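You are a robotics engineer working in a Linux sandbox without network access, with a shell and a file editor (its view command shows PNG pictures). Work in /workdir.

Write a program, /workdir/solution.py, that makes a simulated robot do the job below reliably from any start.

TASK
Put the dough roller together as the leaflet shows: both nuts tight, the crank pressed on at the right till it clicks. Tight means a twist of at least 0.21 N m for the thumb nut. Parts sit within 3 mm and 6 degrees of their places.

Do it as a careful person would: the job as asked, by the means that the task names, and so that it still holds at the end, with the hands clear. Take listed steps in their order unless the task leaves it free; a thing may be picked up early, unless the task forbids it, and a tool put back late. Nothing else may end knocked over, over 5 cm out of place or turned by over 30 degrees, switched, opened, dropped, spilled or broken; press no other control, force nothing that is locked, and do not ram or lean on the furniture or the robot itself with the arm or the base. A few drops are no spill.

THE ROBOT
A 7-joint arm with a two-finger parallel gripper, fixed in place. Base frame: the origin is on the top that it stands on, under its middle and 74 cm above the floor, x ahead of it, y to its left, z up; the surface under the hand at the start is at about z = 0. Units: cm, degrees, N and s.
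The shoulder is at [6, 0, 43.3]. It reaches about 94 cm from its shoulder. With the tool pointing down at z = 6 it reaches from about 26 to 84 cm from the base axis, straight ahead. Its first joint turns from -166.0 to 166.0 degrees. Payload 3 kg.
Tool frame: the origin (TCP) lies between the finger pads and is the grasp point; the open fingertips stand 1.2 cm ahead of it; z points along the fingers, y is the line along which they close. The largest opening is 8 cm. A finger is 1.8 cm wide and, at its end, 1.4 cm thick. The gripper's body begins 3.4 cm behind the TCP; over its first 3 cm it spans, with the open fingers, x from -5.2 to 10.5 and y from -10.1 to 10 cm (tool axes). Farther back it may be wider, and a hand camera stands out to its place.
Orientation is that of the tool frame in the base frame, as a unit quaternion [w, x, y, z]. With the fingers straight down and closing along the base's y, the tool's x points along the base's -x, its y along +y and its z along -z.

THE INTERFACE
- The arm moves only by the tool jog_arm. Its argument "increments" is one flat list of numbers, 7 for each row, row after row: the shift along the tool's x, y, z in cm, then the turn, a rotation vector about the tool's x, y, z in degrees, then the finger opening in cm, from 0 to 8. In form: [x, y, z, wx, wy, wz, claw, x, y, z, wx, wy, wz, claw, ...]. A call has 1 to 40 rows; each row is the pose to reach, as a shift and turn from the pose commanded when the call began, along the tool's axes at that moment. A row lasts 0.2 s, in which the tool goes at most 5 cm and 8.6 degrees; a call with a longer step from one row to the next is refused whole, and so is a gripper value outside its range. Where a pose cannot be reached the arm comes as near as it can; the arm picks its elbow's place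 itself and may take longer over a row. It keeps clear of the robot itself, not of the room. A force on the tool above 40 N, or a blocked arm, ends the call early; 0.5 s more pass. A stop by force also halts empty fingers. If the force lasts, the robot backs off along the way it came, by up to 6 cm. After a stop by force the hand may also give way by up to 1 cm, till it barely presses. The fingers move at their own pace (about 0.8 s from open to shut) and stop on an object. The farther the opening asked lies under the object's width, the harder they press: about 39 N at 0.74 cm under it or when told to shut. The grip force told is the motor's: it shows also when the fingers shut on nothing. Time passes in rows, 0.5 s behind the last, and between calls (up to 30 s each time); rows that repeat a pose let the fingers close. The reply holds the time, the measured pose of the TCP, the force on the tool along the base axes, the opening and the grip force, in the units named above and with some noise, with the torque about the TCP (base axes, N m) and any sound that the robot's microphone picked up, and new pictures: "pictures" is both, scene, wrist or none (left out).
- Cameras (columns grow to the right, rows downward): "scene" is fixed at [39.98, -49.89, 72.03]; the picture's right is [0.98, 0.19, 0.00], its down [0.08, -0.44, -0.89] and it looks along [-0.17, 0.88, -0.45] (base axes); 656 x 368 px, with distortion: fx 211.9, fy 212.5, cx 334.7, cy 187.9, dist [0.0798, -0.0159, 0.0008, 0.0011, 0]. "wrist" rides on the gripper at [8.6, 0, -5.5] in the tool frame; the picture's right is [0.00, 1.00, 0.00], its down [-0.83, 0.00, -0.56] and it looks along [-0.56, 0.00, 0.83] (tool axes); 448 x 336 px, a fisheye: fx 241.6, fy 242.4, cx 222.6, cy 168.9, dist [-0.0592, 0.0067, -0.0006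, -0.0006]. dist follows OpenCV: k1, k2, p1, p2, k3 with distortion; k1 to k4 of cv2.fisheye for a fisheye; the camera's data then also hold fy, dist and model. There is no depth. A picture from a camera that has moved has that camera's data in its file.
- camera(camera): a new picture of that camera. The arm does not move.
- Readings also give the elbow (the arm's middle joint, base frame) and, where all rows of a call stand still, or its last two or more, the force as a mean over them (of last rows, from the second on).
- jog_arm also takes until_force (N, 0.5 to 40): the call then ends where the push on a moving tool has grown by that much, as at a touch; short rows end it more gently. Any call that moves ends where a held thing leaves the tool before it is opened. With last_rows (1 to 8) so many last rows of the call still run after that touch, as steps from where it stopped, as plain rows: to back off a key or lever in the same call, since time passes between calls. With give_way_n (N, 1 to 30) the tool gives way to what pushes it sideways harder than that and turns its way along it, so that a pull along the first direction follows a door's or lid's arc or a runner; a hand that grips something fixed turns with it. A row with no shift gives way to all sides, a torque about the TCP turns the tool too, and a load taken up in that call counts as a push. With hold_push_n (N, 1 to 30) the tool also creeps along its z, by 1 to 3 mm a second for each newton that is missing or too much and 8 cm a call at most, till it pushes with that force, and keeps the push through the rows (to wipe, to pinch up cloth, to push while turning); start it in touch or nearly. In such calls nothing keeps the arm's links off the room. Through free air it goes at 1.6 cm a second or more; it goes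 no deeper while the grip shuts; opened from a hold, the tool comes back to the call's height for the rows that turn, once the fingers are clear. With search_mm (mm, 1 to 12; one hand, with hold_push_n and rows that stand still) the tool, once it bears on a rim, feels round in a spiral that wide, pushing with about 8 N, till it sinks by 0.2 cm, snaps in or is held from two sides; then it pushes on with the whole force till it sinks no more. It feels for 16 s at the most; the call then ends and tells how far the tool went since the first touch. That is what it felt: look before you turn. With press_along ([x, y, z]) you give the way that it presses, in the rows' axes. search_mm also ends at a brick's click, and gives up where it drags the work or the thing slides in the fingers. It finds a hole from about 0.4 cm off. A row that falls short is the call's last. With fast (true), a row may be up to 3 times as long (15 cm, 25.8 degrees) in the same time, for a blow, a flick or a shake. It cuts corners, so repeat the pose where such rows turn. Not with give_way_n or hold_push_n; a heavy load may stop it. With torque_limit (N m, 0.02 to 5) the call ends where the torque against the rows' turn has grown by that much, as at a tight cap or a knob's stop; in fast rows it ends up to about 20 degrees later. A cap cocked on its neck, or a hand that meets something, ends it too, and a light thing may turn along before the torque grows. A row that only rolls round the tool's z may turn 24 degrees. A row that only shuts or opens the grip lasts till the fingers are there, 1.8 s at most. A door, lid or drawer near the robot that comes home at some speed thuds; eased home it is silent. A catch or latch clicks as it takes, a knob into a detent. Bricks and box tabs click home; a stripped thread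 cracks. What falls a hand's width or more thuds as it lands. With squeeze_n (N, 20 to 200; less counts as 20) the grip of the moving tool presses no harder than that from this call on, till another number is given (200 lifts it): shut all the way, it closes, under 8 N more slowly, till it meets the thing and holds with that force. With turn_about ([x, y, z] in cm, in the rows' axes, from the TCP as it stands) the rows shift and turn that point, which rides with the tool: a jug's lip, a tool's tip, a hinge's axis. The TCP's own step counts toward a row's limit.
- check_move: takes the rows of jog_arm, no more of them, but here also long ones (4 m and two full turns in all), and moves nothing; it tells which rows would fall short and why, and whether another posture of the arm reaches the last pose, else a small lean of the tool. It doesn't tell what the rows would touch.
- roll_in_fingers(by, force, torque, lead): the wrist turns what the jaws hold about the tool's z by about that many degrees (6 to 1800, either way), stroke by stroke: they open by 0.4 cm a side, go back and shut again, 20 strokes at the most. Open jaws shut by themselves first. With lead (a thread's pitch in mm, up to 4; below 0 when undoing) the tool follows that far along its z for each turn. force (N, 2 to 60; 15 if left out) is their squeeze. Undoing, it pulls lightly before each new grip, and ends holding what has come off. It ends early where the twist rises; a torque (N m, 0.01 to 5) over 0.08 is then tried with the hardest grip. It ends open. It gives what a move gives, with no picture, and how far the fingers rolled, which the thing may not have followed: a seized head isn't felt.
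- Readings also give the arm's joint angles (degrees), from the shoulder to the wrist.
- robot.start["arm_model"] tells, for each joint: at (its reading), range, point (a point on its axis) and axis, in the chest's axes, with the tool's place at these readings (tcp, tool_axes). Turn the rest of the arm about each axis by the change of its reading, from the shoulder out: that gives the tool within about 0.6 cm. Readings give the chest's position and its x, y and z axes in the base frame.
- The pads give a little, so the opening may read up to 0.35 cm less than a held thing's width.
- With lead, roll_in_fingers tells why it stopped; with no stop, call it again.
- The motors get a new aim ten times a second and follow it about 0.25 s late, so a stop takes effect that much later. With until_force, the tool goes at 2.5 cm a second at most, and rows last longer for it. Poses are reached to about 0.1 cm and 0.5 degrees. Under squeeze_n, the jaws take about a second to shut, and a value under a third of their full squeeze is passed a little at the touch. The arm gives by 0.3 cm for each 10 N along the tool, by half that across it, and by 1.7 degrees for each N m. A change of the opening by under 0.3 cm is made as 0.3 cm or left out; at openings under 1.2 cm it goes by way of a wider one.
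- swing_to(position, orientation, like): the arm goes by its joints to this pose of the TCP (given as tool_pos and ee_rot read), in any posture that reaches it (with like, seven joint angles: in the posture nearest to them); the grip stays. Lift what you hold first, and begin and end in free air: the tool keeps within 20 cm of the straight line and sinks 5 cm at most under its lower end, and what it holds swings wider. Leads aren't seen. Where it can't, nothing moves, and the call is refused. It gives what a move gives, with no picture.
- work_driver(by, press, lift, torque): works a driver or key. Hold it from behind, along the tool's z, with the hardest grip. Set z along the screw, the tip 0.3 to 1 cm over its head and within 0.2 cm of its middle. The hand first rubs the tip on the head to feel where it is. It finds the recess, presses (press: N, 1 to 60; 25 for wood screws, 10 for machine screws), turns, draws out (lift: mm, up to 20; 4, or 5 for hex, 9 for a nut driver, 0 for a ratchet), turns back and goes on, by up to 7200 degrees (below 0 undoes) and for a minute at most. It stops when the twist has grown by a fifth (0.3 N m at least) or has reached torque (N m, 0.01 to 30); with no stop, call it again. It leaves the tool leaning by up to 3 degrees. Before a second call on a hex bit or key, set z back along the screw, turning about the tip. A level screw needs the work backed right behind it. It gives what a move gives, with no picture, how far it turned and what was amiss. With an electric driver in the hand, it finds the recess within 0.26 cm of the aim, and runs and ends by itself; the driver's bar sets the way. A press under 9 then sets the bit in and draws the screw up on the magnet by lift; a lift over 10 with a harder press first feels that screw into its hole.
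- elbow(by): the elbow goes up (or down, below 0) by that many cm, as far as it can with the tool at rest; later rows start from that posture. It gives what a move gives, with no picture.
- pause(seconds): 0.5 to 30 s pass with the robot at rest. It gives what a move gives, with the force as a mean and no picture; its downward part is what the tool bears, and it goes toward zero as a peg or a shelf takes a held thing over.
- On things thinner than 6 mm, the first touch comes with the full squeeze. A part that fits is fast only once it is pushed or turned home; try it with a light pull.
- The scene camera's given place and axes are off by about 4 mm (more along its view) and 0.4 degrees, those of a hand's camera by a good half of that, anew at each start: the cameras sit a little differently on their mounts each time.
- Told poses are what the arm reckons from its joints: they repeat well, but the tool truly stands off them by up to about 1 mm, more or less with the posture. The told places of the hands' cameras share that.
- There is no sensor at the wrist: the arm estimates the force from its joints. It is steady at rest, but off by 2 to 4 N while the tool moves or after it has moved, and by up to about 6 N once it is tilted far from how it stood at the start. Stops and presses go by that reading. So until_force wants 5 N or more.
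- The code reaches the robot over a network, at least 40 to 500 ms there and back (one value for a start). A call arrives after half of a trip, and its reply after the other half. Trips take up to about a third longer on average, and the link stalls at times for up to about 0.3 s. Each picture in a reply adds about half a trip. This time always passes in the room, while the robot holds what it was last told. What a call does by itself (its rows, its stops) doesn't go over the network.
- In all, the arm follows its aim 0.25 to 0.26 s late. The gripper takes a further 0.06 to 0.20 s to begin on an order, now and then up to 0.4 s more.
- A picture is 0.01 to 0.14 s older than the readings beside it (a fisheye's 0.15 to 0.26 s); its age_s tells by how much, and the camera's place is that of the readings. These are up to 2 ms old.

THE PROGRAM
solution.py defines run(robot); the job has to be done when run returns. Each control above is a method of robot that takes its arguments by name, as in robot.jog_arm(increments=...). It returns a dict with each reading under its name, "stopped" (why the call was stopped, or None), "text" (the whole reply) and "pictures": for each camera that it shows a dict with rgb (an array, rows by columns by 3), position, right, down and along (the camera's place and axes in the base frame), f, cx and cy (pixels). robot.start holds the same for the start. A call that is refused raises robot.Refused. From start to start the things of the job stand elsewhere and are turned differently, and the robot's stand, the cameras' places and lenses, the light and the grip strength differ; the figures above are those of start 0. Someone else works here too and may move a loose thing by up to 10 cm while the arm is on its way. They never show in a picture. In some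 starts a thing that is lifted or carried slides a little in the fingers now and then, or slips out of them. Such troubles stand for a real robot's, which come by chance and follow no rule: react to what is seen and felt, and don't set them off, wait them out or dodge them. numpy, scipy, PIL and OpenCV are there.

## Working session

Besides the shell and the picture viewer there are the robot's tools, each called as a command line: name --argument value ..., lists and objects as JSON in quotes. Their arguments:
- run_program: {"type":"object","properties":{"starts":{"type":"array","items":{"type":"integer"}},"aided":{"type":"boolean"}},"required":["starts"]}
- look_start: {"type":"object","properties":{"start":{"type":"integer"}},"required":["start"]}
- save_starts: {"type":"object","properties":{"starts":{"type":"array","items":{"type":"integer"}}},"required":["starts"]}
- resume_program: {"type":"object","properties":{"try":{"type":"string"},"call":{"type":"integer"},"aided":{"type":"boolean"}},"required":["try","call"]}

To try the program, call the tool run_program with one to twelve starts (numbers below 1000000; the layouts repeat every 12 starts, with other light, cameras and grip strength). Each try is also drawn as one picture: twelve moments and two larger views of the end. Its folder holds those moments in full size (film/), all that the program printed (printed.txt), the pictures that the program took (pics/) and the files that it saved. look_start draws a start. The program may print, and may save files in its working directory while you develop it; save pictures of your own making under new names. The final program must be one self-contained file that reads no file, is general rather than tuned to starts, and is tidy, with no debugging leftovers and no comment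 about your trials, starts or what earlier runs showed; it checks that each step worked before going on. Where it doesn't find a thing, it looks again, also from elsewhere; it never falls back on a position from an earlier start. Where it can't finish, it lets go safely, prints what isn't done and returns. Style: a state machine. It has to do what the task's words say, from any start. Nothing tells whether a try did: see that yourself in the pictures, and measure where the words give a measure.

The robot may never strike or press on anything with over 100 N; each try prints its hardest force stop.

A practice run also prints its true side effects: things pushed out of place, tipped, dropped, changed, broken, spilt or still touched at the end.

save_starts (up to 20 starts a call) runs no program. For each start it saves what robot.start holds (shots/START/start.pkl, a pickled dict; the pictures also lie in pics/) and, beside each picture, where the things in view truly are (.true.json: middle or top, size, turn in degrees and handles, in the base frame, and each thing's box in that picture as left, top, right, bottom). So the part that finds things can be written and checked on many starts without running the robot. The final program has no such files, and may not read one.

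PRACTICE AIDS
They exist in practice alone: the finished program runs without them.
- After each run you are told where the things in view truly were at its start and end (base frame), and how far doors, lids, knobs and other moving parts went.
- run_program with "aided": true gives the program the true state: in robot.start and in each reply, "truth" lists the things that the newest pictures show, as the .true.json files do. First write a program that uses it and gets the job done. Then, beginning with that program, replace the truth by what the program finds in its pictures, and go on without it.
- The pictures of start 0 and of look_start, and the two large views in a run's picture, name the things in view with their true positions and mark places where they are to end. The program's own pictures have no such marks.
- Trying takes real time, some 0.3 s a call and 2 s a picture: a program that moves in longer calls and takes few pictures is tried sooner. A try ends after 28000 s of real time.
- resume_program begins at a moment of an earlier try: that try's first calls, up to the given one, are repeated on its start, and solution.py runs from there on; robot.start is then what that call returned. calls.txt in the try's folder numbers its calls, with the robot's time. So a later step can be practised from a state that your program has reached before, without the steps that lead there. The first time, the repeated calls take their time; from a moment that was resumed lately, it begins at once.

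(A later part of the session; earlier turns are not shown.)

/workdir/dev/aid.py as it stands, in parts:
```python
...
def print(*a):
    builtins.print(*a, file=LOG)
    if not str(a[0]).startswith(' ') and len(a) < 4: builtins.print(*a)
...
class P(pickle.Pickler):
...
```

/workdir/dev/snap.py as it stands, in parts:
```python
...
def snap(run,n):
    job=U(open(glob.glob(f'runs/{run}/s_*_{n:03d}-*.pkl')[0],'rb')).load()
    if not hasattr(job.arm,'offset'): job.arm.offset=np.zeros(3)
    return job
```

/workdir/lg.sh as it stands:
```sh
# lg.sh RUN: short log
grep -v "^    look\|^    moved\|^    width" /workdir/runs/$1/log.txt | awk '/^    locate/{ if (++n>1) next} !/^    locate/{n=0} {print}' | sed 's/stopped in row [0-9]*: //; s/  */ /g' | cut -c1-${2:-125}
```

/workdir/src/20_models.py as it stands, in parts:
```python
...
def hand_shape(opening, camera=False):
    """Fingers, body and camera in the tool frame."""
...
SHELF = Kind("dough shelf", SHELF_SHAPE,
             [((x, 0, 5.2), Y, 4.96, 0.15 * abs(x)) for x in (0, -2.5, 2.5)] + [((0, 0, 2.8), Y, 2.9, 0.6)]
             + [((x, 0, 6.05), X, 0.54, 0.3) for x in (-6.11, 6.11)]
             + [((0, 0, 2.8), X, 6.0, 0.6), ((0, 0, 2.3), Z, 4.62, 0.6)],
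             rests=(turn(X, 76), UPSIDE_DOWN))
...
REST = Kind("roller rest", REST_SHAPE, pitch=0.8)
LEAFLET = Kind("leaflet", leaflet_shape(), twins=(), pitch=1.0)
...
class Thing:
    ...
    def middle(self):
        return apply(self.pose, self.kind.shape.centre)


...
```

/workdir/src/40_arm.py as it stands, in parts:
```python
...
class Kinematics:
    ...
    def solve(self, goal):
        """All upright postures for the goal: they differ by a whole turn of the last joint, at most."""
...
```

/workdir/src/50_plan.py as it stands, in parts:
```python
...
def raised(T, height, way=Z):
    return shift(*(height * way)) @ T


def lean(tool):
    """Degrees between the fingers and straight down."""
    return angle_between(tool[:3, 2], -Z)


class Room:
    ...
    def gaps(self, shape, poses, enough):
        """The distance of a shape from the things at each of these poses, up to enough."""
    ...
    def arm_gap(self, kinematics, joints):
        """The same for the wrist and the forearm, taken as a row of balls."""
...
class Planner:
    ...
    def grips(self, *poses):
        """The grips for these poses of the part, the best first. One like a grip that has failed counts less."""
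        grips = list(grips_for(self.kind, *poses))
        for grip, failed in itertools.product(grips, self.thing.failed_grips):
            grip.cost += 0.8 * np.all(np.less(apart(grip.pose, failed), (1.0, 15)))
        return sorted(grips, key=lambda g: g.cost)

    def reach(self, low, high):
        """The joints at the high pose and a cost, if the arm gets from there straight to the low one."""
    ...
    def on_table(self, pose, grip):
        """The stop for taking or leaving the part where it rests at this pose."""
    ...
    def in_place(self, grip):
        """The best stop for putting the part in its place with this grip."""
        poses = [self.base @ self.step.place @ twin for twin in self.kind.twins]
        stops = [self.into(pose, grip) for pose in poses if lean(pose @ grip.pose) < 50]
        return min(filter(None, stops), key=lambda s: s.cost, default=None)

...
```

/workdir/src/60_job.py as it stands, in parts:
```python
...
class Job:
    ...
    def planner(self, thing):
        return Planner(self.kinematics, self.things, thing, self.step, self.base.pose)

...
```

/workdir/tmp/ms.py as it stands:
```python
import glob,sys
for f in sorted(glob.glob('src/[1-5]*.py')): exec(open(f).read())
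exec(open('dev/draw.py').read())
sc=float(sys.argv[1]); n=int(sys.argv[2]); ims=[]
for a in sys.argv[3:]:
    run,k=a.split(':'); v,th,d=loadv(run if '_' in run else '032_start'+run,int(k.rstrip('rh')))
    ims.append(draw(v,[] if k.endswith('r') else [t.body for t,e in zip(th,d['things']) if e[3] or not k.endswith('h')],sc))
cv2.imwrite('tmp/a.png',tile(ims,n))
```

run_program --starts '[26,29,30,31,32,33]'

```text
start 26: the program ran to its end; ended at 526 s after 240 calls; force stops 0; side effects: none; picture: runs/038_start26/film.png
truly, at the start (base frame, cm): roller base middle [41.3, -34.6, 6.5], turned -65.0 degrees; bearing block middle [27.8, -27.3, 1.9], turned -32.0 degrees; bearing block middle [20.0, -21.4, 1.9], turned -74.0 degrees; bearing block middle [48.1, -53.5, 1.9], turned -17.0 degrees; bearing block middle [55.4, -57.8, 1.9], turned -48.0 degrees; plain roller middle [24.7, -11.1, 2.3], turned 31.0 degrees; drive roller middle [32.3, -7.7, 2.3], turned -149.0 degrees; dough shelf middle [18.8, -41.7, 3.1], turned -50.0 degrees; top block middle [59.4, -41.2, 0.8], turned -76.0 degrees; dough shelf middle [38.2, -55.8, 3.1], turned -59.0 degrees; top block middle [56.2, -48.6, 0.8], turned -60.0 degrees; tie bar middle [71.4, -49.9, 0.4], turned -49.0 degrees; thumb nut middle [62.8, -61.3, 0.8], turned -37.0 degrees; thumb nut middle [63.7, -53.8, 0.8], turned -71.0 degrees; roller crank middle [46.3, -66.6, 1.1], turned 45.0 degrees; roller leaflet middle [66.3, -25.2, 13.3], turned -47.0 degrees
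truly, at the end (base frame, cm): roller base middle [41.3, -34.6, 6.5], turned -65.0 degrees; bearing block middle [44.7, -42.0, 3.3], turned -65.0 degrees; bearing block middle [37.9, -27.3, 3.3], turned -66.0 degrees; bearing block middle [48.1, -53.5, 1.9], turned -17.0 degrees; bearing block middle [55.4, -57.8, 1.9], turned -48.0 degrees; plain roller middle [41.4, -34.7, 4.4], turned 25.0 degrees; drive roller middle [32.3, -7.7, 2.3], turned -149.0 degrees; dough shelf middle [18.8, -41.7, 3.1], turned -50.0 degrees; top block middle [59.4, -41.2, 0.8], turned -76.0 degrees; dough shelf middle [38.2, -55.8, 3.1], turned -59.0 degrees; top block middle [56.2, -48.6, 0.8], turned -60.0 degrees; tie bar middle [71.4, -49.9, 0.4], turned -49.0 degrees; thumb nut middle [62.8, -61.3, 0.8], turned -37.0 degrees; thumb nut middle [63.7, -53.8, 0.8], turned -71.0 degrees; roller crank middle [46.3, -66.6, 1.1], turned 45.0 degrees; roller rest middle [28.2, -9.0, 0.8], turned -59.0 degrees
Trouble in 'carry': test drop
Trouble in 'choose': no dough shelf is in reach
Trouble in 'choose': no dough shelf is in reach
Trouble in 'choose': no dough shelf is in reach
Trouble in 'choose': no dough shelf is in reach
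Trouble in 'choose': no dough shelf is in reach
Trouble in 'choose': no dough shelf is in reach
Trouble in 'choose': no dough shelf is in reach
Trouble in 'choose': no dough shelf is in reach
Trouble in 'choose': no dough shelf is in reach
Not done: rear shelf, front shelf, right upper bearing block, left upper bearing block, drive roller, right top block, left top block, tie bar, right thumb nut, left thumb nut, crank

start 29: the program ran to its end; ended at 1367 s after 663 calls; force stops 0; side effects: none; picture: runs/038_start29/film.png
truly, at the start (base frame, cm): roller base middle [52.8, 3.6, 6.5], turned 28.0 degrees; bearing block middle [36.2, -4.3, 1.9], turned -22.0 degrees; bearing block middle [29.8, -6.9, 1.9], turned 28.0 degrees; bearing block middle [70.9, -1.9, 1.9], turned -14.0 degrees; bearing block middle [77.9, -0.2, 1.9], turned 14.0 degrees; plain roller middle [24.1, 6.2, 2.3], turned 80.0 degrees; drive roller middle [26.5, 14.1, 2.3], turned -100.0 degrees; dough shelf middle [42.3, -14.1, 3.1], turned -6.0 degrees; top block middle [73.3, 6.9, 0.8], turned 8.0 degrees; dough shelf middle [65.6, -16.1, 3.1], turned 2.0 degrees; top block middle [78.4, 7.7, 0.8], turned 13.0 degrees; tie bar middle [77.5, 13.9, 0.4], turned 3.0 degrees; thumb nut middle [90.1, 0.8, 0.8], turned -6.0 degrees; thumb nut middle [84.3, -4.9, 0.8], turned 3.0 degrees; roller crank middle [85.4, -13.4, 1.1], turned 102.0 degrees; roller leaflet middle [59.8, 33.9, 13.3], turned 7.0 degrees
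truly, at the end (base frame, cm): roller base middle [52.8, 3.6, 6.5], turned 28.0 degrees; bearing block middle [45.7, -0.1, 6.9], turned 28.0 degrees; bearing block middle [45.6, -0.2, 3.2], turned 29.0 degrees; bearing block middle [60.0, 7.5, 6.9], turned -152.0 degrees; plain roller middle [52.8, 3.7, 4.4], turned 118.0 degrees; drive roller middle [53.8, 4.2, 8.1], turned 118.0 degrees; dough shelf middle [55.1, -0.5, 4.5], turned 29.0 degrees; top block middle [60.0, 7.4, 9.6], turned -152.0 degrees; dough shelf middle [50.6, 7.8, 4.5], turned -152.0 degrees; top block middle [45.7, -0.3, 9.6], turned -152.0 degrees; tie bar middle [52.8, 10.9, 7.9], turned -134.0 degrees; thumb nut middle [90.1, 0.8, 0.8], turned -6.0 degrees; thumb nut middle [84.3, -4.9, 0.8], turned 3.0 degrees; roller crank middle [85.4, -13.4, 1.1], turned 102.0 degrees; roller leaflet middle [59.9, 34.0, 13.3], turned 7.0 degrees; roller rest middle [24.8, 10.2, 0.8], turned -10.0 degrees
Trouble in 'carry': test drop
Trouble in 'carry': test drop
Trouble in 'carry': test drop
Trouble in 'approach': the bearing block is not where it was
Trouble in 'approach': the bearing block is not where it was
Trouble in 'carry': test drop
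Trouble in 'carry': test drop
Trouble in 'choose': no tie bar is in reach
Trouble in 'choose': no tie bar is in reach
Trouble in 'choose': no tie bar is in reach
Trouble in 'choose': no tie bar is in reach
Trouble in 'choose': no tie bar is in reach
Trouble in 'choose': no tie bar is in reach
Trouble in 'choose': no tie bar is in reach
Trouble in 'choose': no tie bar is in reach
Not done: tie bar, right thumb nut, left thumb nut, crank

start 30: the program ran to its end; ended at 1443 s after 569 calls; force stops 0; side effects: none; picture: runs/038_start30/film.png
truly, at the start (base frame, cm): roller base middle [41.7, -32.6, 6.5], turned -44.0 degrees; bearing block middle [24.9, -26.9, 1.9], turned -42.0 degrees; bearing block middle [16.7, -20.4, 1.9], turned -48.0 degrees; bearing block middle [43.5, -50.0, 1.9], turned -37.0 degrees; bearing block middle [52.7, -53.2, 1.9], turned -65.0 degrees; plain roller middle [25.3, -11.2, 2.3], turned 33.0 degrees; drive roller middle [32.7, -7.6, 2.3], turned -147.0 degrees; dough shelf middle [20.2, -37.2, 3.1], turned -27.0 degrees; top block middle [49.3, -44.8, 0.8], turned -63.0 degrees; dough shelf middle [31.0, -48.7, 3.1], turned -50.0 degrees; top block middle [59.0, -53.7, 0.8], turned -56.0 degrees; tie bar middle [65.3, -45.9, 0.4], turned -45.0 degrees; thumb nut middle [51.8, -66.4, 0.8], turned -42.0 degrees; thumb nut middle [54.9, -62.1, 0.8], turned -32.0 degrees; roller crank middle [43.7, -60.2, 1.1], turned 84.0 degrees
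truly, at the end (base frame, cm): roller base middle [41.7, -32.6, 6.5], turned -44.0 degrees; bearing block middle [47.6, -38.3, 6.9], turned 137.0 degrees; bearing block middle [35.9, -27.0, 6.9], turned 136.0 degrees; bearing block middle [47.6, -38.3, 3.2], turned -43.0 degrees; plain roller middle [41.8, -32.7, 4.4], turned 46.0 degrees; drive roller middle [42.5, -33.3, 8.1], turned -134.0 degrees; dough shelf middle [45.0, -29.3, 4.5], turned -44.0 degrees; top block middle [35.9, -27.0, 9.6], turned -44.0 degrees; dough shelf middle [38.4, -35.9, 4.5], turned 136.0 degrees; top block middle [47.5, -38.3, 9.6], turned 137.0 degrees; tie bar middle [43.0, -31.4, 10.8], turned 136.0 degrees; thumb nut middle [37.2, -25.6, 12.0], turned 84.0 degrees; thumb nut middle [48.8, -36.9, 12.0], turned 117.0 degrees; roller crank middle [50.9, -40.9, 5.4], turned 46.0 degrees; roller leaflet middle [69.3, -22.9, 13.3], turned -33.0 degrees; roller rest middle [28.8, -9.0, 0.8], turned -57.0 degrees
Trouble in 'carry': test drop
Trouble in 'grasp': stopped in row 8: the held thing left the tool; the commanded pose is now the measured one
Trouble in 'carry': test drop
Trouble in 'carry': test drop
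The dough roller is put together: both nuts are tight and the crank has clicked on.

start 31: the program ran to its end; ended at 1287 s after 619 calls; force stops 0; side effects: none; picture: runs/038_start31/film.png
truly, at the start (base frame, cm): roller base middle [41.2, -33.9, 6.5], turned -44.0 degrees; bearing block middle [25.8, -27.8, 1.9], turned -26.0 degrees; bearing block middle [21.4, -22.5, 1.9], turned -24.0 degrees; bearing block middle [48.5, -55.5, 1.9], turned -22.0 degrees; bearing block middle [50.3, -45.4, 1.9], turned -53.0 degrees; plain roller middle [24.2, -12.4, 2.3], turned 61.0 degrees; drive roller middle [29.0, -5.7, 2.3], turned -119.0 degrees; dough shelf middle [19.6, -37.1, 3.1], turned -51.0 degrees; top block middle [53.7, -48.5, 0.8], turned -49.0 degrees; dough shelf middle [35.8, -48.6, 3.1], turned -34.0 degrees; top block middle [56.1, -39.2, 0.8], turned -55.0 degrees; tie bar middle [69.0, -46.5, 0.4], turned -48.0 degrees; thumb nut middle [57.8, -60.9, 0.8], turned -24.0 degrees; thumb nut middle [58.8, -54.0, 0.8], turned -18.0 degrees; roller crank middle [49.6, -64.7, 1.1], turned 44.0 degrees
truly, at the end (base frame, cm): roller base middle [41.2, -33.9, 6.5], turned -44.0 degrees; bearing block middle [47.1, -39.6, 7.0], turned -44.0 degrees; bearing block middle [35.5, -28.3, 3.3], turned -44.0 degrees; bearing block middle [35.5, -28.3, 7.0], turned 136.0 degrees; bearing block middle [47.1, -39.6, 3.3], turned -44.0 degrees; plain roller middle [41.4, -34.0, 4.4], turned 46.0 degrees; drive roller middle [36.9, -15.1, 2.0], turned 67.0 degrees; dough shelf middle [44.5, -30.6, 4.5], turned 136.0 degrees; top block middle [53.7, -48.5, 0.8], turned -49.0 degrees; dough shelf middle [38.0, -37.4, 4.5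], turned 136.0 degrees; top block middle [56.1, -39.2, 0.8], turned -55.0 degrees; tie bar middle [69.0, -46.5, 0.4], turned -48.0 degrees; thumb nut middle [57.8, -60.9, 0.8], turned -24.0 degrees; thumb nut middle [58.8, -54.0, 0.8], turned -18.0 degrees; roller crank middle [49.6, -64.7, 1.1], turned 44.0 degrees; roller rest middle [26.0, -9.0, 0.8], turned -30.0 degrees
Trouble in 'carry': test drop
Trouble in 'carry': test drop
Trouble in 'carry': test drop
Trouble in 'carry': test drop
Trouble in 'approach': the drive roller is not where it was
Trouble in 'approach': the drive roller is not where it was
Trouble in 'approach': the drive roller is not where it was
Trouble in 'approach': the drive roller is not where it was
Trouble in 'approach': the drive roller is not where it was
Trouble in 'approach': the drive roller is not where it was
Trouble in 'approach': the drive roller is not where it was
Trouble in 'approach': the drive roller is not where it was
Not done: drive roller, right top block, left top block, tie bar, right thumb nut, left thumb nut, crank

start 32: the program ran to its end; ended at 1319 s after 556 calls; force stops 0; side effects: none; picture: runs/038_start32/film.png
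truly, at the start (base frame, cm): roller base middle [40.9, -36.3, 6.5], turned -41.0 degrees; bearing block middle [29.3, -24.7, 1.9], turned -16.0 degrees; bearing block middle [16.3, -26.7, 1.9], turned -57.0 degrees; bearing block middle [49.2, -53.2, 1.9], turned -42.0 degrees; bearing block middle [45.1, -64.1, 1.9], turned -47.0 degrees; plain roller middle [22.5, -10.9, 2.3], turned 18.0 degrees; drive roller middle [30.6, -9.3, 2.3], turned -162.0 degrees; dough shelf middle [19.9, -42.8, 3.1], turned -44.0 degrees; top block middle [56.9, -31.6, 0.8], turned -31.0 degrees; dough shelf middle [37.8, -55.0, 3.1], turned -26.0 degrees; top block middle [56.7, -40.9, 0.8], turned -74.0 degrees; tie bar middle [72.7, -44.2, 0.4], turned -42.0 degrees; thumb nut middle [62.3, -62.3, 0.8], turned -36.0 degrees; thumb nut middle [56.8, -53.1, 0.8], turned -7.0 degrees; roller crank middle [49.2, -70.3, 1.1], turned 42.0 degrees; roller leaflet middle [61.0, -11.0, 13.3], turned -48.0 degrees
truly, at the end (base frame, cm): roller base middle [40.9, -36.2, 6.5], turned -40.0 degrees; bearing block middle [34.7, -30.8, 3.3], turned 140.0 degrees; bearing block middle [47.0, -41.5, 7.5], turned 140.0 degrees; bearing block middle [43.2, -42.2, 2.3], turned -139.0 degrees; bearing block middle [47.1, -41.5, 3.3], turned -41.0 degrees; plain roller middle [40.8, -36.0, 4.7], turned -9.0 degrees; drive roller middle [30.6, -9.3, 2.3], turned -162.0 degrees; dough shelf middle [43.9, -32.7, 4.5], turned 140.0 degrees; top block middle [56.9, -31.6, 0.8], turned -31.0 degrees; dough shelf middle [37.8, -39.8, 4.5], turned 140.0 degrees; top block middle [56.7, -40.9, 0.8], turned -74.0 degrees; tie bar middle [72.7, -44.2, 0.4], turned -42.0 degrees; thumb nut middle [62.3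, -62.3, 0.8], turned -36.0 degrees; thumb nut middle [56.8, -53.1, 0.8], turned -7.0 degrees; roller crank middle [49.2, -70.3, 1.1], turned 42.0 degrees; roller leaflet middle [61.0, -11.0, 13.3], turned -48.0 degrees
Trouble in 'carry': test drop
Trouble in 'carry': test drop
Trouble in 'insert': the plain roller does not go in
Trouble in 'insert': the right upper bearing block does not go in
Trouble in 'insert': the right upper bearing block does not go in
Trouble in 'insert': the right upper bearing block does not go in
Trouble in 'insert': the right upper bearing block does not go in
Trouble in 'verify': the right upper bearing block is not in its place
Not done: right upper bearing block, left upper bearing block, drive roller, right top block, left top block, tie bar, right thumb nut, left thumb nut, crank

start 33: the program ran to its end; ended at 938 s after 485 calls; force stops 0; side effects: none; picture: runs/038_start33/film.png
truly, at the start (base frame, cm): roller base middle [29.1, 40.9, 6.5], turned 72.0 degrees; bearing block middle [21.2, 25.8, 1.9], turned 70.0 degrees; bearing block middle [24.0, 16.4, 1.9], turned 51.0 degrees; bearing block middle [44.6, 49.3, 1.9], turned 44.0 degrees; bearing block middle [49.8, 54.8, 1.9], turned 64.0 degrees; plain roller middle [8.5, 28.0, 2.3], turned 144.0 degrees; drive roller middle [2.4, 33.6, 2.3], turned -36.0 degrees; dough shelf middle [34.4, 20.6, 3.1], turned 48.0 degrees; top block middle [38.8, 58.8, 0.8], turned 67.0 degrees; dough shelf middle [53.0, 40.8, 3.1], turned 61.0 degrees; top block middle [45.7, 62.6, 0.8], turned 39.0 degrees; tie bar middle [44.3, 71.9, 0.4], turned 51.0 degrees; thumb nut middle [59.4, 64.2, 0.8], turned 31.0 degrees; thumb nut middle [53.1, 59.3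, 0.8], turned 49.0 degrees; roller crank middle [63.4, 50.1, 1.1], turned 113.0 degrees; roller rest middle [5.2, 30.4, 0.8], turned 54.0 degrees
truly, at the end (base frame, cm): roller base middle [29.1, 40.9, 6.5], turned 72.0 degrees; bearing block middle [26.7, 33.2, 7.0], turned -108.0 degrees; bearing block middle [31.7, 48.7, 7.0], turned 72.0 degrees; bearing block middle [26.7, 33.2, 3.3], turned -108.0 degrees; bearing block middle [31.6, 48.7, 3.3], turned -108.0 degrees; plain roller middle [29.1, 41.1, 4.4], turned -17.0 degrees; drive roller middle [8.8, 36.9, 2.2], turned -53.0 degrees; dough shelf middle [24.6, 42.4, 4.5], turned 72.0 degrees; top block middle [38.8, 58.8, 0.8], turned 67.0 degrees; dough shelf middle [33.6, 39.4, 4.5], turned 72.0 degrees; top block middle [45.7, 62.6, 0.8], turned 39.0 degrees; tie bar middle [44.3, 71.9, 0.4], turned 51.0 degrees; thumb nut middle [53.1, 59.3, 0.8], turned 49.0 degrees; roller crank middle [63.4, 50.1, 1.1], turned 113.0 degrees; roller leaflet middle [7.5, 60.8, 13.3], turned 46.0 degrees; roller rest middle [3.9, 30.3, 0.8], turned 55.0 degrees
Trouble in 'carry': test drop
Trouble in 'verify': the front shelf is not in its place
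Trouble in 'carry': test drop
Trouble in 'carry': test drop
Trouble in 'choose': no drive roller is in reach
Trouble in 'choose': no drive roller is in reach
Trouble in 'choose': no drive roller is in reach
Trouble in 'choose': no drive roller is in reach
Trouble in 'choose': no drive roller is in reach
Trouble in 'choose': no drive roller is in reach
Trouble in 'choose': no drive roller is in reach
Trouble in 'choose': no drive roller is in reach
Not done: drive roller, right top block, left top block, tie bar, right thumb nut, left thumb nut, crank
```

```bash
cd /workdir && cat > lg2.sh <<'E'
# lg2.sh RUN FROM_PATTERN N: log without routine lines
sh /workdir/lg.sh $1 ${4:-140} | grep -v "^ locate\|^ base\|^ held\|^ verify\|^ insert\|^ telltale\|^ tumbled\|^ nut\|^ rolled" | awk -v p="$2" '$0~p{f=1} f' | head -${3:-30}
E
sh lg2.sh 038_start26 " fin | STG " 14; echo; sh lg2.sh 038_start29 " fin | STG " 45
```

```text
right lower bearing block fin r39 w 1.8 [ 0. -1.9 2.7] lean 47 cam+1 short 0.0 cost 1.3 0.2 0.1
 felt [ 0.01 -0.02 1.79] [-0.8 -0.5 -0.5] None
left lower bearing block fin r29 w 5.8 [0.58 0. 3.32] lean 43 cam+1 short 0.0 cost 1.7 0.0 0.1
DROPPED bearing block f 0.03 [ 20.23 -21.98 11.82] x
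Trouble in 'carry': test drop
 found bearing block 2.45 [ 19.91 -21.3 1.85] yaw 100 [0. 0. 1.]
 found leaflet 1.47 [ 66.48 -25.23 12.86] yaw -47 [-0. 0.81 0.59]
left lower bearing block fin r29 w 5.8 [-0.58 0. 3.32] lean 43 cam+1 short 0.0 cost 1.7 0.0 0.1
plain roller fin r27 w 3.5 [0. 0. 0.3] lean 12 cam+1 short 0.0 cost 0.2 2.7 0.6
Trouble in 'choose': no dough shelf is in reach
 found leaflet 1.54 [ 66.45 -25.21 12.86] yaw -47 [-0. 0.81 0.59]
Trouble in 'choose': no dough shelf is in reach
Trouble in 'choose': no dough shelf is in reach
 found leaflet 1.53 [ 66.45 -25.22 12.86] yaw -47 [-0. 0.81 0.59]

right lower bearing block fin r78 w 1.8 [ 0. -2.48 3.32] lean 43 cam+1 short 0.0 cost 2.2 0.0 0.1
DROPPED bearing block f 0.41 [64.23 0.01 16.41] x
Trouble in 'carry': test drop
 found leaflet 1.57 [59.98 33.99 12.86] yaw 7 [-0. 0.81 0.59]
 found bearing block 2.49 [66.56 -1.28 0.9 ] yaw -59 [-1. -0. 0.]
right lower bearing block fin r71 w 5.8 [0.45 0. 3.42] lean 32 cam+1 short 0.0 cost 1.5 0.3 1.4
left lower bearing block fin r36 w 1.8 [ 0. -1.9 2.7] lean 22 cam+1 short 2.7199999999999998 cost 0.9 0.7 2.5
 heard thud
DROPPED bearing block f 0.07 [36.48 -5.6 18.33] x
Trouble in 'carry': test drop
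 found bearing block 2.40 [37.72 -5.99 1.85] yaw -2 [ 0. 0. -1.]
left lower bearing block fin r31 w 1.8 [0. 1.9 2.7] lean 12 cam+1 short 2.7199999999999998 cost 0.7 1.7 2.6
plain roller fin r25 w 3.5 [0.88 0. 1.09] lean 22 cam+1 short 0.0 cost 2.6 1.7 0.2
rear shelf fin r68 w 0.54 [-6.11 0. 6.05] lean 0 cam+0 short 0.0 cost 0.3 0.5 0.5
front shelf fin r45 w 0.54 [6.11 0. 6.05] lean 0 cam+0 short 0.0 cost 0.3 0.5 0.0
DROPPED dough shelf f 0.15 [51.24 -8.57 12.6 ] x
Trouble in 'carry': test drop
 found leaflet 1.53 [59.99 33.95 12.86] yaw 7 [-0. 0.81 0.59]
 found dough shelf 1.51 [43.59 -8.04 3.04] yaw 25 [-0. -0. 1.]
 found dough shelf 1.34 [43.53 -8. 3.04] yaw 25 [-0. -0. 1.]
front shelf fin r45 w 0.54 [6.11 0.62 6.63] lean 12 cam+1 short 0.0 cost 1.5 0.0 0.0
right upper bearing block fin r67 w 5.8 [-0.84 -0. 2.7 ] lean 43 cam+1 short 0.0 cost 1.1 0.0 0.8
left upper bearing block STG askew 180>90 to [ 65. -12.] r37 w 1.8 [-0. 1.9 1.96] lean 43 cam+1 short 0.0 cost 1.6 0.0 0.0
left upper bearing block STG askew 90>0 to [ 63. -12.] r64 w 1.8 [0. 1.9 2.7] lean 22 cam-1 short 0.0 cost 0.9 0.0 0.8
left upper bearing block fin r64 w 5.8 [0. 0. 2.7] lean 43 cam+1 short 0.0 cost 0.7 0.0 0.4
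Trouble in 'approach': the bearing block is not where it was
 found leaflet 1.55 [60.01 33.97 12.86] yaw 7 [-0. 0.81 0.59]
 found bearing block 2.45 [ 61.33 -11.73 1.85] yaw -101 [ 0. -0. -1.]
left upper bearing block STG askew 180>90 to [ 65. -12.] r62 w 1.8 [ 0. -1.9 1.96] lean 43 cam+1 short 0.0 cost 1.6 0.0 0.0
left upper bearing block STG askew 90>0 to [ 63. -12.] r64 w 1.8 [ 0. -1.9 2.7] lean 22 cam-1 short 0.0 cost 0.9 0.0 0.8
left upper bearing block fin r64 w 5.8 [0. 0. 2.7] lean 43 cam+1 short 0.0 cost 0.7 0.0 0.4
Trouble in 'approach': the bearing block is not where it was
 found leaflet 1.55 [59.98 33.99 12.86] yaw 7 [-0. 0.81 0.59]
 found bearing block 2.45 [ 63.26 -10.39 1.85] yaw -11 [0. 0. 1.]
left upper bearing block fin r64 w 5.8 [0. 0. 2.7] lean 43 cam+1 short 0.0 cost 0.7 0.0 0.4
drive roller fin r30 w 3.5 [0. 0. 0.3] lean 22 cam+1 short 0.0 cost 0.4 1.3 0.6
right top block fin r74 w 5.8 [ 0. -0. 1.45] lean 0 cam+0 short 0.0 cost 0.3 0.8 0.4
left top block fin r79 w 1.8 [0. 1.9 1.74] lean 43 cam+1 short 0.0 cost 1.8 0.0 0.4
DROPPED top block f 0.80 [51.29 2.17 20.38] x
Trouble in 'carry': test drop
 found leaflet 1.55 [60. 33.97 12.86] yaw 7 [-0. 0.81 0.59]
 found top block 2.20 [59.98 -9.02 0.8 ] yaw -128 [ 0. -0. 1.]
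left top block fin r61 w 1.8 [ 0. -1.9 1.74] lean 43 cam+1 short 0.0 cost 1.8 0.0 0.4
tie bar fin r79 w 2.2 [0. 0. 1.45] lean 0 cam+0 short 0.0 cost 0.5 0.0 0.1
DROPPED tie bar f 0.94 [53.68 5.61 24. ] x
```

```bash
cd /workdir && grep -n -A22 "left upper bearing block STG askew 90>0" runs/038_start29/log.txt | grep -v "moved\|width" | cut -c1-140 | head -50; ls runs/038_start26 | grep choose | sort -t_ -k3 | head -6
```

```text
327:left upper bearing block STG askew 90>0 to [ 63. -12.] r64 w 1.8 [0.  1.9 2.7] lean 22 cam-1 short 0.0 cost 0.9 0.0 0.8
328-    look 72 t=675
329-    locate bearing block sup 0.91 seen 122 [-0.09  0.14  0.   -0.    0.   -0.13] match 0.84
331-    look 73 t=686
332-    held bearing block sup 0.82 seen 104 [ 0.04  0.04 -0.1   0.07  0.11 -0.01] match 0.77
334-    look 74 t=693
335-    held bearing block sup 0.75 seen 104 [ 0.01  0.   -0.01  0.01 -0.03 -0.02] match 0.75
337-    look 75 t=704
338-    locate bearing block sup 0.55 seen 70 [-0.19  0.04  0.   -0.   -0.    0.52] match 0.34
339-left upper bearing block fin r64 w 5.8 [0.  0.  2.7] lean 43 cam+1 short 0.0 cost 0.7 0.0 0.4
340-    look 76 t=710
341-    locate bearing block sup 0.37 seen 93 [-0.07 -0.07 -0.   -0.    0.   -0.33] match 0.22
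342-Trouble in 'approach': the bearing block is not where it was
343-    look 77 t=717
344-    look 78 t=721
345-    look 79 t=724
346-    look 80 t=728
347-    base  sup 0.74 seen 1112 [-0.12  0.08  0.06  0.   -0.    0.04] 
348-    locate leaflet sup 0.40 seen 430 [-0.01 -0.28  0.   -0.    0.    0.97] match 0.62
349-    found leaflet 1.55 [60.01 33.97 12.86] yaw 7 [-0.    0.81  0.59]
--
396:left upper bearing block STG askew 90>0 to [ 63. -12.] r64 w 1.8 [ 0.  -1.9  2.7] lean 22 cam-1 short 0.0 cost 0.9 0.0 0.8
397-    look 90 t=822
398-    locate bearing block sup 0.96 seen 122 [-0.09  0.11  0.   -0.   -0.    0.09] match 0.86
400-    look 91 t=833
401-    held bearing block sup 0.95 seen 101 [ 0.05  0.05 -0.09  0.02  0.26  0.05] match 0.90
403-    look 92 t=838
404-    held bearing block sup 0.94 seen 101 [ 0.01  0.   -0.    0.09 -0.15  0.01] match 0.90
406-    look 93 t=849
407-    locate bearing block sup 0.57 seen 70 [-0.01  0.17  0.   -0.    0.    0.2 ] match 0.35
408-left upper bearing block fin r64 w 5.8 [0.  0.  2.7] lean 43 cam+1 short 0.0 cost 0.7 0.0 0.4
409-    look 94 t=855
410-    locate bearing block sup 0.39 seen 93 [ 0.09  0.1  -0.   -0.   -0.   -0.8 ] match 0.29
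411-Trouble in 'approach': the bearing block is not where it was
412-    look 95 t=863
413-    look 96 t=866
414-    look 97 t=870
415-    look 98 t=874
416-    base  sup 0.74 seen 1146 [-0.02  0.    0.04  0.01 -0.    0.  ] 
417-    locate leaflet sup 0.40 seen 430 [-0.03 -0.03  0.   -0.    0.   -0.03] match 0.62
418-    found leaflet 1.55 [59.98 33.99 12.86] yaw 7 [-0.    0.81  0.59]
s_70.3_003-choose.pkl
s_130.3_012-choose.pkl
s_192.0_018-choose.pkl
s_244.2_027-choose.pkl
s_283.4_036-choose.pkl
s_314.9_039-choose.pkl
```

```bash
cd /workdir && python tmp/ms.py 1.0 3 038_start29:74h 038_start29:75 038_start29:76 038_start29:92h 038_start29:93 038_start29:94; cat > tmp/p1.py <<'E'
exec(open('dev/snap.py').read())
job=snap('038_start26',36); job.step=next(s for s in job.steps if not s.done); print(job.step.name)
print([(t.kind.name,t.middle.round(0)) for t in job.things if t.kind in (SHELF,LEAFLET,REST)])
t=[t for t in job.things if t.kind is SHELF][0]; P=job.planner(t)
gs=P.grips(t.pose); print(len(gs))
for g in gs[:400]:
    a=P.in_place(g)
    if a: print(g.pose[:3,3],lean(t.pose@g.pose),g.cost,a.cost,P.on_table(t.pose,g))
g=gs[0]; 
for g in gs[:60]:
  if g.width<1 and lean(t.pose@g.pose)<13:
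    for tw in SHELF.twins:
        pose=job.base.pose@job.step.place@tw; tool=pose@g.pose
        print(g.pose[:3,3],'%.0f'%lean(tool),P.room.gaps(hand_shape(1.3,True),[raised(tool,h) for h in (0,.75,2)],1),P.reach(tool,raised(tool,2))[1], job.kinematics.solve(tool) is not None and P.room.arm_gap(job.kinematics,job.kinematics.solve(tool)))
E
python tmp/p1.py | head -40
```

```text
rear shelf
[('leaflet', array([ 66., -25.,  13.])), ('dough shelf', array([ 38., -56.,   3.])), ('dough shelf', array([ 38., -56.,   3.])), ('roller rest', array([28., -9.,  1.]))]
308
[0.  0.  5.2] 8.537736462515939e-07 1.4229560770859897e-08 3.3430278658487316 None
[0.  0.  5.2] 8.537736462515939e-07 1.4229560770859897e-08 3.3430278658487316 None
[-6.11  0.    6.05] 1.4787793334710982e-06 0.3000000246463222 0.4717149081216486 None
[-6.11  0.    6.05] 1.4787793334710982e-06 0.3000000246463222 0.4717143362494467 None
[6.11 0.   6.05] 1.4787793334710982e-06 0.3000000246463222 0.47171433624944475 None
[6.11 0.   6.05] 1.4787793334710982e-06 0.3000000246463222 0.4717149081216496 None
[-2.5  0.   5.2] 8.537736462515939e-07 0.37500001422956075 3.343025651073616 None
[2.5 0.  5.2] 8.537736462515939e-07 0.37500001422956075 3.343025651073611 None
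[-6.11  0.    6.05] 11.999999995975458 0.49999999993292443 6.132780832670404e-05 None
[-6.11  0.    6.05] 11.999999995975458 0.49999999993292443 3.138532002982495 None
[6.11 0.   6.05] 11.999999995975458 0.49999999993292443 6.132780832670404e-05 None
[6.11 0.   6.05] 11.999999995975458 0.49999999993292443 3.138532102397998 None
[-6.11  0.    6.05] 12.000000004012522 0.5000000000668754 3.138532102397999 None
[-6.11  0.    6.05] 12.000000004012522 0.5000000000668754 6.132780832670396e-05 None
[6.11 0.   6.05] 12.000000004012522 0.5000000000668754 3.1385320029824957 None
[6.11 0.   6.05] 12.000000004012522 0.5000000000668754 6.132780832670396e-05 None
[-6.11  0.    6.05] 21.99999999597034 0.6666666665995057 6.132780832670404e-05 None
[-6.11  0.    6.05] 21.99999999597034 0.6666666665995057 2.350943707794878 None
[6.11 0.   6.05] 21.99999999597034 0.6666666665995057 6.132780832670404e-05 None
[6.11 0.   6.05] 21.99999999597034 0.6666666665995057 2.350943749348752 None
[-6.11  0.    6.05] 22.000000004007426 0.6666666667334571 2.350943749348751 None
[-6.11  0.    6.05] 22.000000004007426 0.6666666667334571 6.132780832670394e-05 None
[6.11 0.   6.05] 22.000000004007426 0.6666666667334571 2.3509437077948765 None
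[6.11 0.   6.05] 22.000000004007426 0.6666666667334571 6.132780832670394e-05 None
[-2.5  0.   5.2] 8.537736462515939e-07 0.755000014229558 3.343025651073616 None
[2.5 0.  5.2] 8.537736462515939e-07 0.7550000142295615 3.343025651073611 None
[0.  0.  2.8] 11.999999995975458 0.7999999999329243 0.38121808747923214 None
[0.  0.  2.8] 11.999999995975458 0.7999999999329243 2.3812180874792324 None
[0.  0.  2.8] 12.000000004012522 0.8000000000668753 2.3812180874792324 None
[0.  0.  2.8] 12.000000004012522 0.8000000000668753 0.38121808747923225 None
[-6.11  0.    6.05] 31.99999999596504 0.8333333332660839 6.132780832670402e-05 None
[-6.11  0.    6.05] 31.99999999596504 0.8333333332660839 2.408390726151674 None
[6.11 0.   6.05] 31.99999999596504 0.8333333332660839 6.132780832670402e-05 None
[6.11 0.   6.05] 31.99999999596504 0.8333333332660839 2.000061327808327 None
[-6.11  0.    6.05] 32.00000000400206 0.8333333334000343 2.000061327808327 None
[-6.11  0.    6.05] 32.00000000400206 0.8333333334000343 6.132780832670397e-05 None
[6.11 0.   6.05] 32.00000000400206 0.8333333334000343 2.4083907261516724 None
```

View /workdir/tmp/a.png

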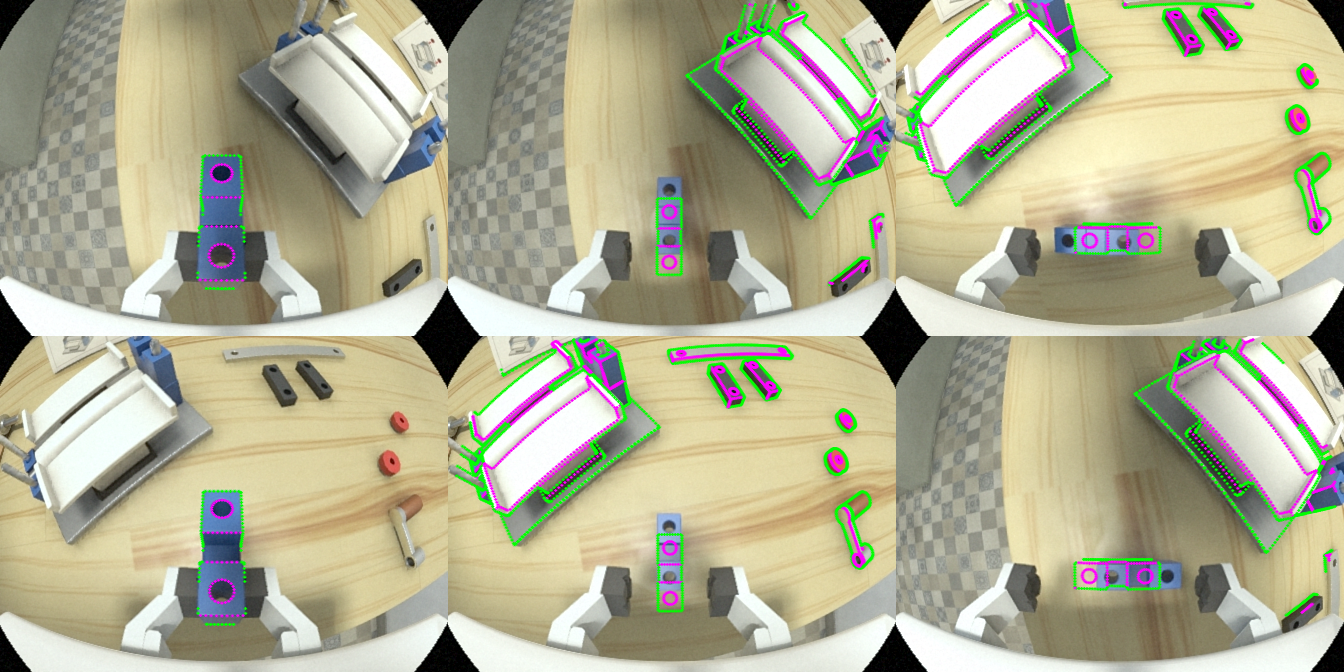

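```bash
cd /workdir && grep -n "shelf" runs/038_start26/log.txt | head -8 | cut -c1-130; grep -n -A28 "found bearing block 2.40" runs/038_start29/log.txt | grep "tumbled\|found" | cut -c1-130;  grep -A3 "left upper bearing block STG askew 180>90" runs/038_start29/log.txt | grep "look\|locate" | cut -c1-130
```

```text
19:    found dough shelf 2.26 [ 38.1  -55.82   3.04] yaw -59 [-0.  0.  1.]
20:    found dough shelf 2.05 [ 38.12 -55.85   3.04] yaw -59 [-0.  0.  1.]
44:    locate dough shelf sup 0.73 seen 352 [ 0.06 -0.01  0.    0.    0.    0.02] match 0.70
45:    locate dough shelf sup 0.74 seen 366 [ 0.04  0.03  0.    0.    0.   -0.03] match 0.70
91:    locate dough shelf sup 0.74 seen 304 [-0.   -0.    0.    0.    0.   -0.26] match 0.70
92:    locate dough shelf sup 0.73 seen 318 [-0.01 -0.01  0.    0.    0.   -0.22] match 0.71
111:    locate dough shelf sup 0.72 seen 367 [ 0.02 -0.01  0.    0.    0.    0.03] match 0.68
112:    locate dough shelf sup 0.72 seen 367 [ 0.01 -0.01  0.    0.    0.    0.02] match 0.68
12:    found bearing block 2.40 [77.71 -0.29  1.85] yaw -165 [-0. -0.  1.]
13-    found bearing block 2.35 [29.85 -6.99  1.85] yaw -152 [ 0. -0.  1.]
14-    found bearing block 2.25 [36.12 -4.44  1.85] yaw -21 [ 0. -0.  1.]
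15-    found thumb nut 2.69 [89.83  0.58  0.8 ] yaw -17 [-0. -0.  1.]
16-    found thumb nut 2.67 [84.05 -4.97  0.8 ] yaw -17 [-0. -0.  1.]
17-    found top block 2.41 [78.26  7.53  0.8 ] yaw 13 [0. 0. 1.]
18-    found top block 2.26 [73.16  6.71  0.8 ] yaw -172 [-0. -0.  1.]
19-    found dough shelf 2.22 [ 42.31 -14.16   3.04] yaw -6 [-0.  0.  1.]
20-    found dough shelf 1.90 [ 65.61 -16.09   3.04] yaw 3 [0. 0. 1.]
21-    found plain roller 2.38 [24.19  5.98  2.33] yaw 170 [-0. -0.  1.]
23-    found drive roller 1.64 [26.48 13.88  2.33] yaw -10 [ 0. -0.  1.]
24-    found tie bar 2.58 [77.37 13.68  0.4 ] yaw -177 [0. 0. 1.]
25-    found crank 1.65 [ 85.15 -13.39   1.09] yaw 12 [ 0. -0.  1.]
26-    found roller rest 1.35 [24.93  9.97  0.8 ] yaw -10 [-0.  0.  1.]
36-    found leaflet 1.59 [59.98 34.02 12.86] yaw 7 [-0.    0.81  0.59]
158:    found bearing block 2.40 [37.72 -5.99  1.85] yaw -2 [ 0.  0. -1.]
180-    tumbled match 0.78 sup 0.87 merit 0.86 gap -0.01 [37.68 -5.89  1.87] [ 0.01 -0.    1.  ]
181-    tumbled match 0.78 sup 0.87 merit 0.86 gap -0.00 [37.68 -5.89  1.87] [-0.02  0.    1.  ]
182-    tumbled match 0.78 sup 0.87 merit 0.86 gap -0.01 [37.69 -5.9   1.87] [ 0.01 -0.01  1.  ]
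183-    tumbled match 0.78 sup 0.87 merit 0.86 gap -0.00 [37.68 -5.89  1.86] [-0.01 -0.    1.  ]
184-    tumbled match 0.79 sup 0.87 merit 0.86 gap -0.00 [37.68 -5.9   1.87] [-0.01  0.01  1.  ]
185-    tumbled match 0.78 sup 0.86 merit 0.85 gap -0.01 [37.68 -5.89  1.87] [-0.02 -0.   -1.  ]
186-    tumbled match 0.78 sup 0.86 merit 0.85 gap -0.01 [37.68 -5.89  1.87] [ 0.02  0.   -1.  ]
    look 68 t=634
    locate bearing block sup 0.92 seen 146 [ 0.04 -0.08  0.   -0.    0.   -0.08] match 0.58
    look 86 t=782
    locate bearing block sup 0.93 seen 147 [ 0.07 -0.    0.   -0.   -0.    0.06] match 0.73
```

```bash
cd /workdir && sh lg2.sh 038_start31 "DROPPED drive" 12 | grep -v leaflet; grep -A75 "DROPPED drive" runs/038_start31/log.txt | grep "tumbled\|look\|locate drive" | cut -c1-110 | tr -s ' ' | head -30; echo; sh lg2.sh 038_start32 "DROPPED" 50| grep -v leaflet; echo; sh lg2.sh 038_start33 "DROPPED" 16| grep -v leaflet
```

```text
DROPPED drive roller f 0.33 [ 36.46 -13.29 13.52] x
Trouble in 'carry': test drop
 found roller rest 1.33 [26.08 -9.05 0.8 ] yaw 150 [0. 0. 1.]
 found drive roller 1.61 [ 36.97 -14.91 2.33] yaw -28 [0. 0. 1.]
 found drive roller 1.46 [ 36.87 -15.07 2.33] yaw -28 [-0. -0. 1.]
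drive roller fin r40 w 3.5 [0. 0. 0.3] lean 12 cam+1 short 0.0 cost 0.2 0.0 0.0
Trouble in 'approach': the drive roller is not where it was
 found roller rest 1.33 [26.06 -9.08 0.8 ] yaw 150 [0. 0. 1.]
 found roller rest 1.38 [26.08 -9.01 0.8 ] yaw 150 [-0. -0. 1.]
 found drive roller 1.47 [ 36.9 -15.07 2.33] yaw -28 [-0. -0. 1.]
drive roller fin r40 w 3.5 [0. 0. 0.3] lean 12 cam+1 short 0.0 cost 0.2 0.0 0.0
 look 79 t=758
 look 80 t=761
 look 81 t=764
 look 82 t=768
 look 83 t=774
 look 84 t=778
 look 85 t=785
 look 86 t=793
 look 87 t=799
 locate drive roller sup 0.32 seen 917 [-0.09 -0.15 -0. 0. 0. -0.18] match 0.47
 tumbled match 0.50 sup 0.38 merit 0.38 gap -0.15 [ 36.91 -15.02 2.06] [-0.05 0.6 0.8 ]
 tumbled match 0.11 sup 0.14 merit 0.14 gap -0.68 [ 54.05 -19.99 1.59] [-0.09 1. -0.03]
 tumbled match 0.13 sup 0.15 merit 0.14 gap -0.25 [ 51.83 -18.78 1.78] [ 0.04 -1. -0.02]
 tumbled match 0.08 sup 0.14 merit 0.14 gap -0.80 [ 54.63 -20.15 1.47] [ 0.07 -0.83 0.55]
 tumbled match 0.21 sup 0.21 merit 0.20 gap -2.03 [ 51.56 -18.92 0.72] [ 0.13 -0.81 0.58]
 tumbled match 0.20 sup 0.17 merit 0.17 gap -0.86 [48.43 -9.42 1.18] [-0.05 0.33 0.94]
 tumbled match 0.50 sup 0.38 merit 0.39 gap -0.15 [ 36.91 -15.02 2.06] [-0.05 -0.6 -0.8 ]
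 tumbled match 0.34 sup 0.28 merit 0.27 gap -0.10 [ 36.86 -14.94 1.99] [ 0.05 0.6 -0.8 ]
 tumbled match 0.34 sup 0.29 merit 0.28 gap -0.12 [ 36.85 -14.95 2.01] [ 0.05 -0.6 0.8 ]
 tumbled match 0.47 sup 0.32 merit 0.32 gap -0.25 [ 36.87 -15.07 2.33] [-0. -0. 1.]
 look 88 t=815
 locate drive roller sup 0.33 seen 193 [ 0.15 0.01 -0. -0. -0. -0.09] match 0.25
 look 89 t=824
 look 90 t=827
 look 91 t=832
 look 92 t=835
 look 93 t=841
 look 94 t=845
 look 95 t=851
 look 96 t=860

DROPPED bearing block f 0.48 [ 30.69 -38.68 14.8 ] x
Trouble in 'carry': test drop
 found bearing block 2.45 [ 29.8 -44.98 0.9 ] yaw -86 [-1. 0. 0.]
right lower bearing block fin r79 w 1.8 [0. 1.9 2.7] lean 12 cam+1 short 2.7199999999999998 cost 0.7 0.0 2.6
left lower bearing block fin r73 w 1.8 [ 0. -1.9 2.7] lean 0 cam+0 short 2.7199999999999998 cost 0.5 0.3 2.6
 heard thud
DROPPED bearing block f 0.61 [ 41. -42.95 21.39] x
Trouble in 'carry': test drop
left lower bearing block fin r38 w 1.8 [ 0. -1.9 2.7] lean 0 cam+0 short 2.7199999999999998 cost 0.5 0.4 2.6
plain roller STG askew 0>0 to [ 24. -27.] r25 w 3.5 [-0.45 0. 1.02] lean 32 cam+1 short 0.0 cost 1.5 1.6 0.0
plain roller fin r36 w 3.5 [0. 0. 0.3] lean 12 cam+1 short 0.0 cost 0.2 0.2 0.6
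 felt [-0.09 -0.1 0.4 ] [-0.6 0.8 -1.8] it sank and bears again, or is held from two sides; the commanded pose is now the measured one
 felt [-0.11 0.27 0.34] [-7.5 -8.3 6.1] None
 felt [-0.14 -0.02 0.36] [ 2.8 10.2 6.7] None
 felt [0.06 0.12 0.4 ] [-2.1 -1.4 -1.6] it sank and bears again, or is held from two sides; the commanded pose is now the measured one
Trouble in 'insert': the plain roller does not go in
 felt [-0.28 0.06 0.46] [-0.2 -2. -1.5] it sank and bears again, or is held from two sides; the commanded pose is now the measured one
rear shelf fin r47 w 0.54 [6.11 0. 6.05] lean 0 cam+0 short 0.0 cost 0.3 0.5 0.5
front shelf fin r67 w 0.54 [6.11 0. 6.05] lean 0 cam+0 short 0.0 cost 0.3 0.5 0.0
right upper bearing block fin r54 w 5.8 [-0.84 -0. 2.7 ] lean 43 cam+1 short 0.0 cost 1.1 0.0 0.1
 felt [-0.03 -0.06 0.51] [-2. 0.4 1.8] it sank and bears again, or is held from two sides; the commanded pose is now the measured one
 felt [-0.07 -0.02 0.47] [-0.6 -2. 1.5] it sank and bears again, or is held from two sides; the commanded pose is now the measured one
 felt [ 0.03 -0.02 0.51] [-3.5 -0.1 2.6] it sank and bears again, or is held from two sides; the commanded pose is now the measured one
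 felt [-0.05 -0.06 0.46] [-1.8 0.8 2.4] it sank and bears again, or is held from two sides; the commanded pose is now the measured one
Trouble in 'insert': the right upper bearing block does not go in
 felt [-0.03 -0.04 0.4 ] [-1.3 -1.1 3. ] it sank and bears again, or is held from two sides; the commanded pose is now the measured one
 felt [-0.02 -0.08 0.36] [3.1 6.5 7.9] None
 felt [ 0.08 -0.01 0.39] [-2.4 -1.2 2.5] it sank and bears again, or is held from two sides; the commanded pose is now the measured one
 felt [0.01 0.07 0.4 ] [ -0.9 -16.1 5.3] None
Trouble in 'insert': the right upper bearing block does not go in
right upper bearing block fin r57 w 5.8 [-0.84 -0. 2.7 ] lean 43 cam+1 short 0.0 cost 1.9 0.0 0.1
 felt [0.01 0.08 0.39] [-0.5 -5. 5.3] None
 felt [-0.07 0. 0.45] [ 0.4 -1. 0.4] it sank and bears again, or is held from two sides; the commanded pose is now the measured one
 felt [-0.05 0.07 0.4 ] [ 5. -13.4 1.3] None
 felt [-0.04 0.06 0.38] [-0.9 -2.6 6.3] None
Trouble in 'insert': the right upper bearing block does not go in
 felt [ 0.02 -0.03 0.48] [-1.2 -0.4 1.2] it sank and bears again, or is held from two sides; the commanded pose is now the measured one
 felt [ 0.01 -0.05 0.46] [-0.8 0.9 3.1] it sank and bears again, or is held from two sides; the commanded pose is now the measured one
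 felt [0.03 0.03 0.48] [-1. -0.3 1.5] it sank and bears again, or is held from two sides; the commanded pose is now the measured one
 felt [-0.04 -0.01 0.41] [ 8.7 -0.1 5. ] None
Trouble in 'insert': the right upper bearing block does not go in
right upper bearing block STG askew 90>0 to [ 30. -48.] r57 w 5.8 [-0.84 0. 2.7 ] lean 32 cam-1 short 0.0 cost 1.0 0.0 0.4
right upper bearing block fin r57 w 5.8 [0. 0. 2.7] lean 43 cam+1 short 0.3 cost 0.7 0.0 0.8
 felt [ 0.06 -0.04 0.44] [-2.3 -0.1 2.2] it sank and bears again, or is held from two sides; the commanded pose is now the measured one

DROPPED dough shelf f 0.50 [36. 42.87 22.56] x
Trouble in 'carry': test drop
 found dough shelf 1.90 [42. 34.12 2.15] yaw 85 [0. 0.97 0.24]
rear shelf fin r40 w 0.54 [6.11 0. 6.05] lean 0 cam+0 short 0.0 cost 0.3 0.5 0.5
front shelf fin r54 w 0.54 [-6.11 0.62 6.63] lean 29 cam-1 short 0.0 cost 1.8 0.0 0.0
 felt [ 0.03 -0.09 0.42] [ 3.1 -1.3 10.8] None
Trouble in 'verify': the front shelf is not in its place
front shelf fin r52 w 0.54 [-6.11 0. 6.05] lean 27 cam-1 short 0.0 cost 0.7 0.5 0.0
right upper bearing block fin r29 w 5.8 [0.58 0. 3.32] lean 43 cam+1 short 0.0 cost 1.7 0.4 0.0
left upper bearing block fin r33 w 5.8 [0. 0. 2.7] lean 12 cam+1 short 1.97 cost 0.2 0.2 2.1
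 heard thud
DROPPED bearing block f 0.42 [23.71 29.18 17.31] x
Trouble in 'carry': test drop
 found bearing block 2.53 [22.46 27.54 0.9 ] yaw 136 [-1. 0. 0.]
left upper bearing block STG askew 90>90 to [49. 37.] r36 w 5.8 [-0.55 0. 1.85] lean 0 cam+0 short 0.0 cost 0.7 0.9 0.0
left upper bearing block STG askew 90>0 to [48. 36.] r60 w 5.8 [-0.8 -0. 2.7] lean 22 cam-1 short 0.0 cost 0.8 0.5 0.8
```

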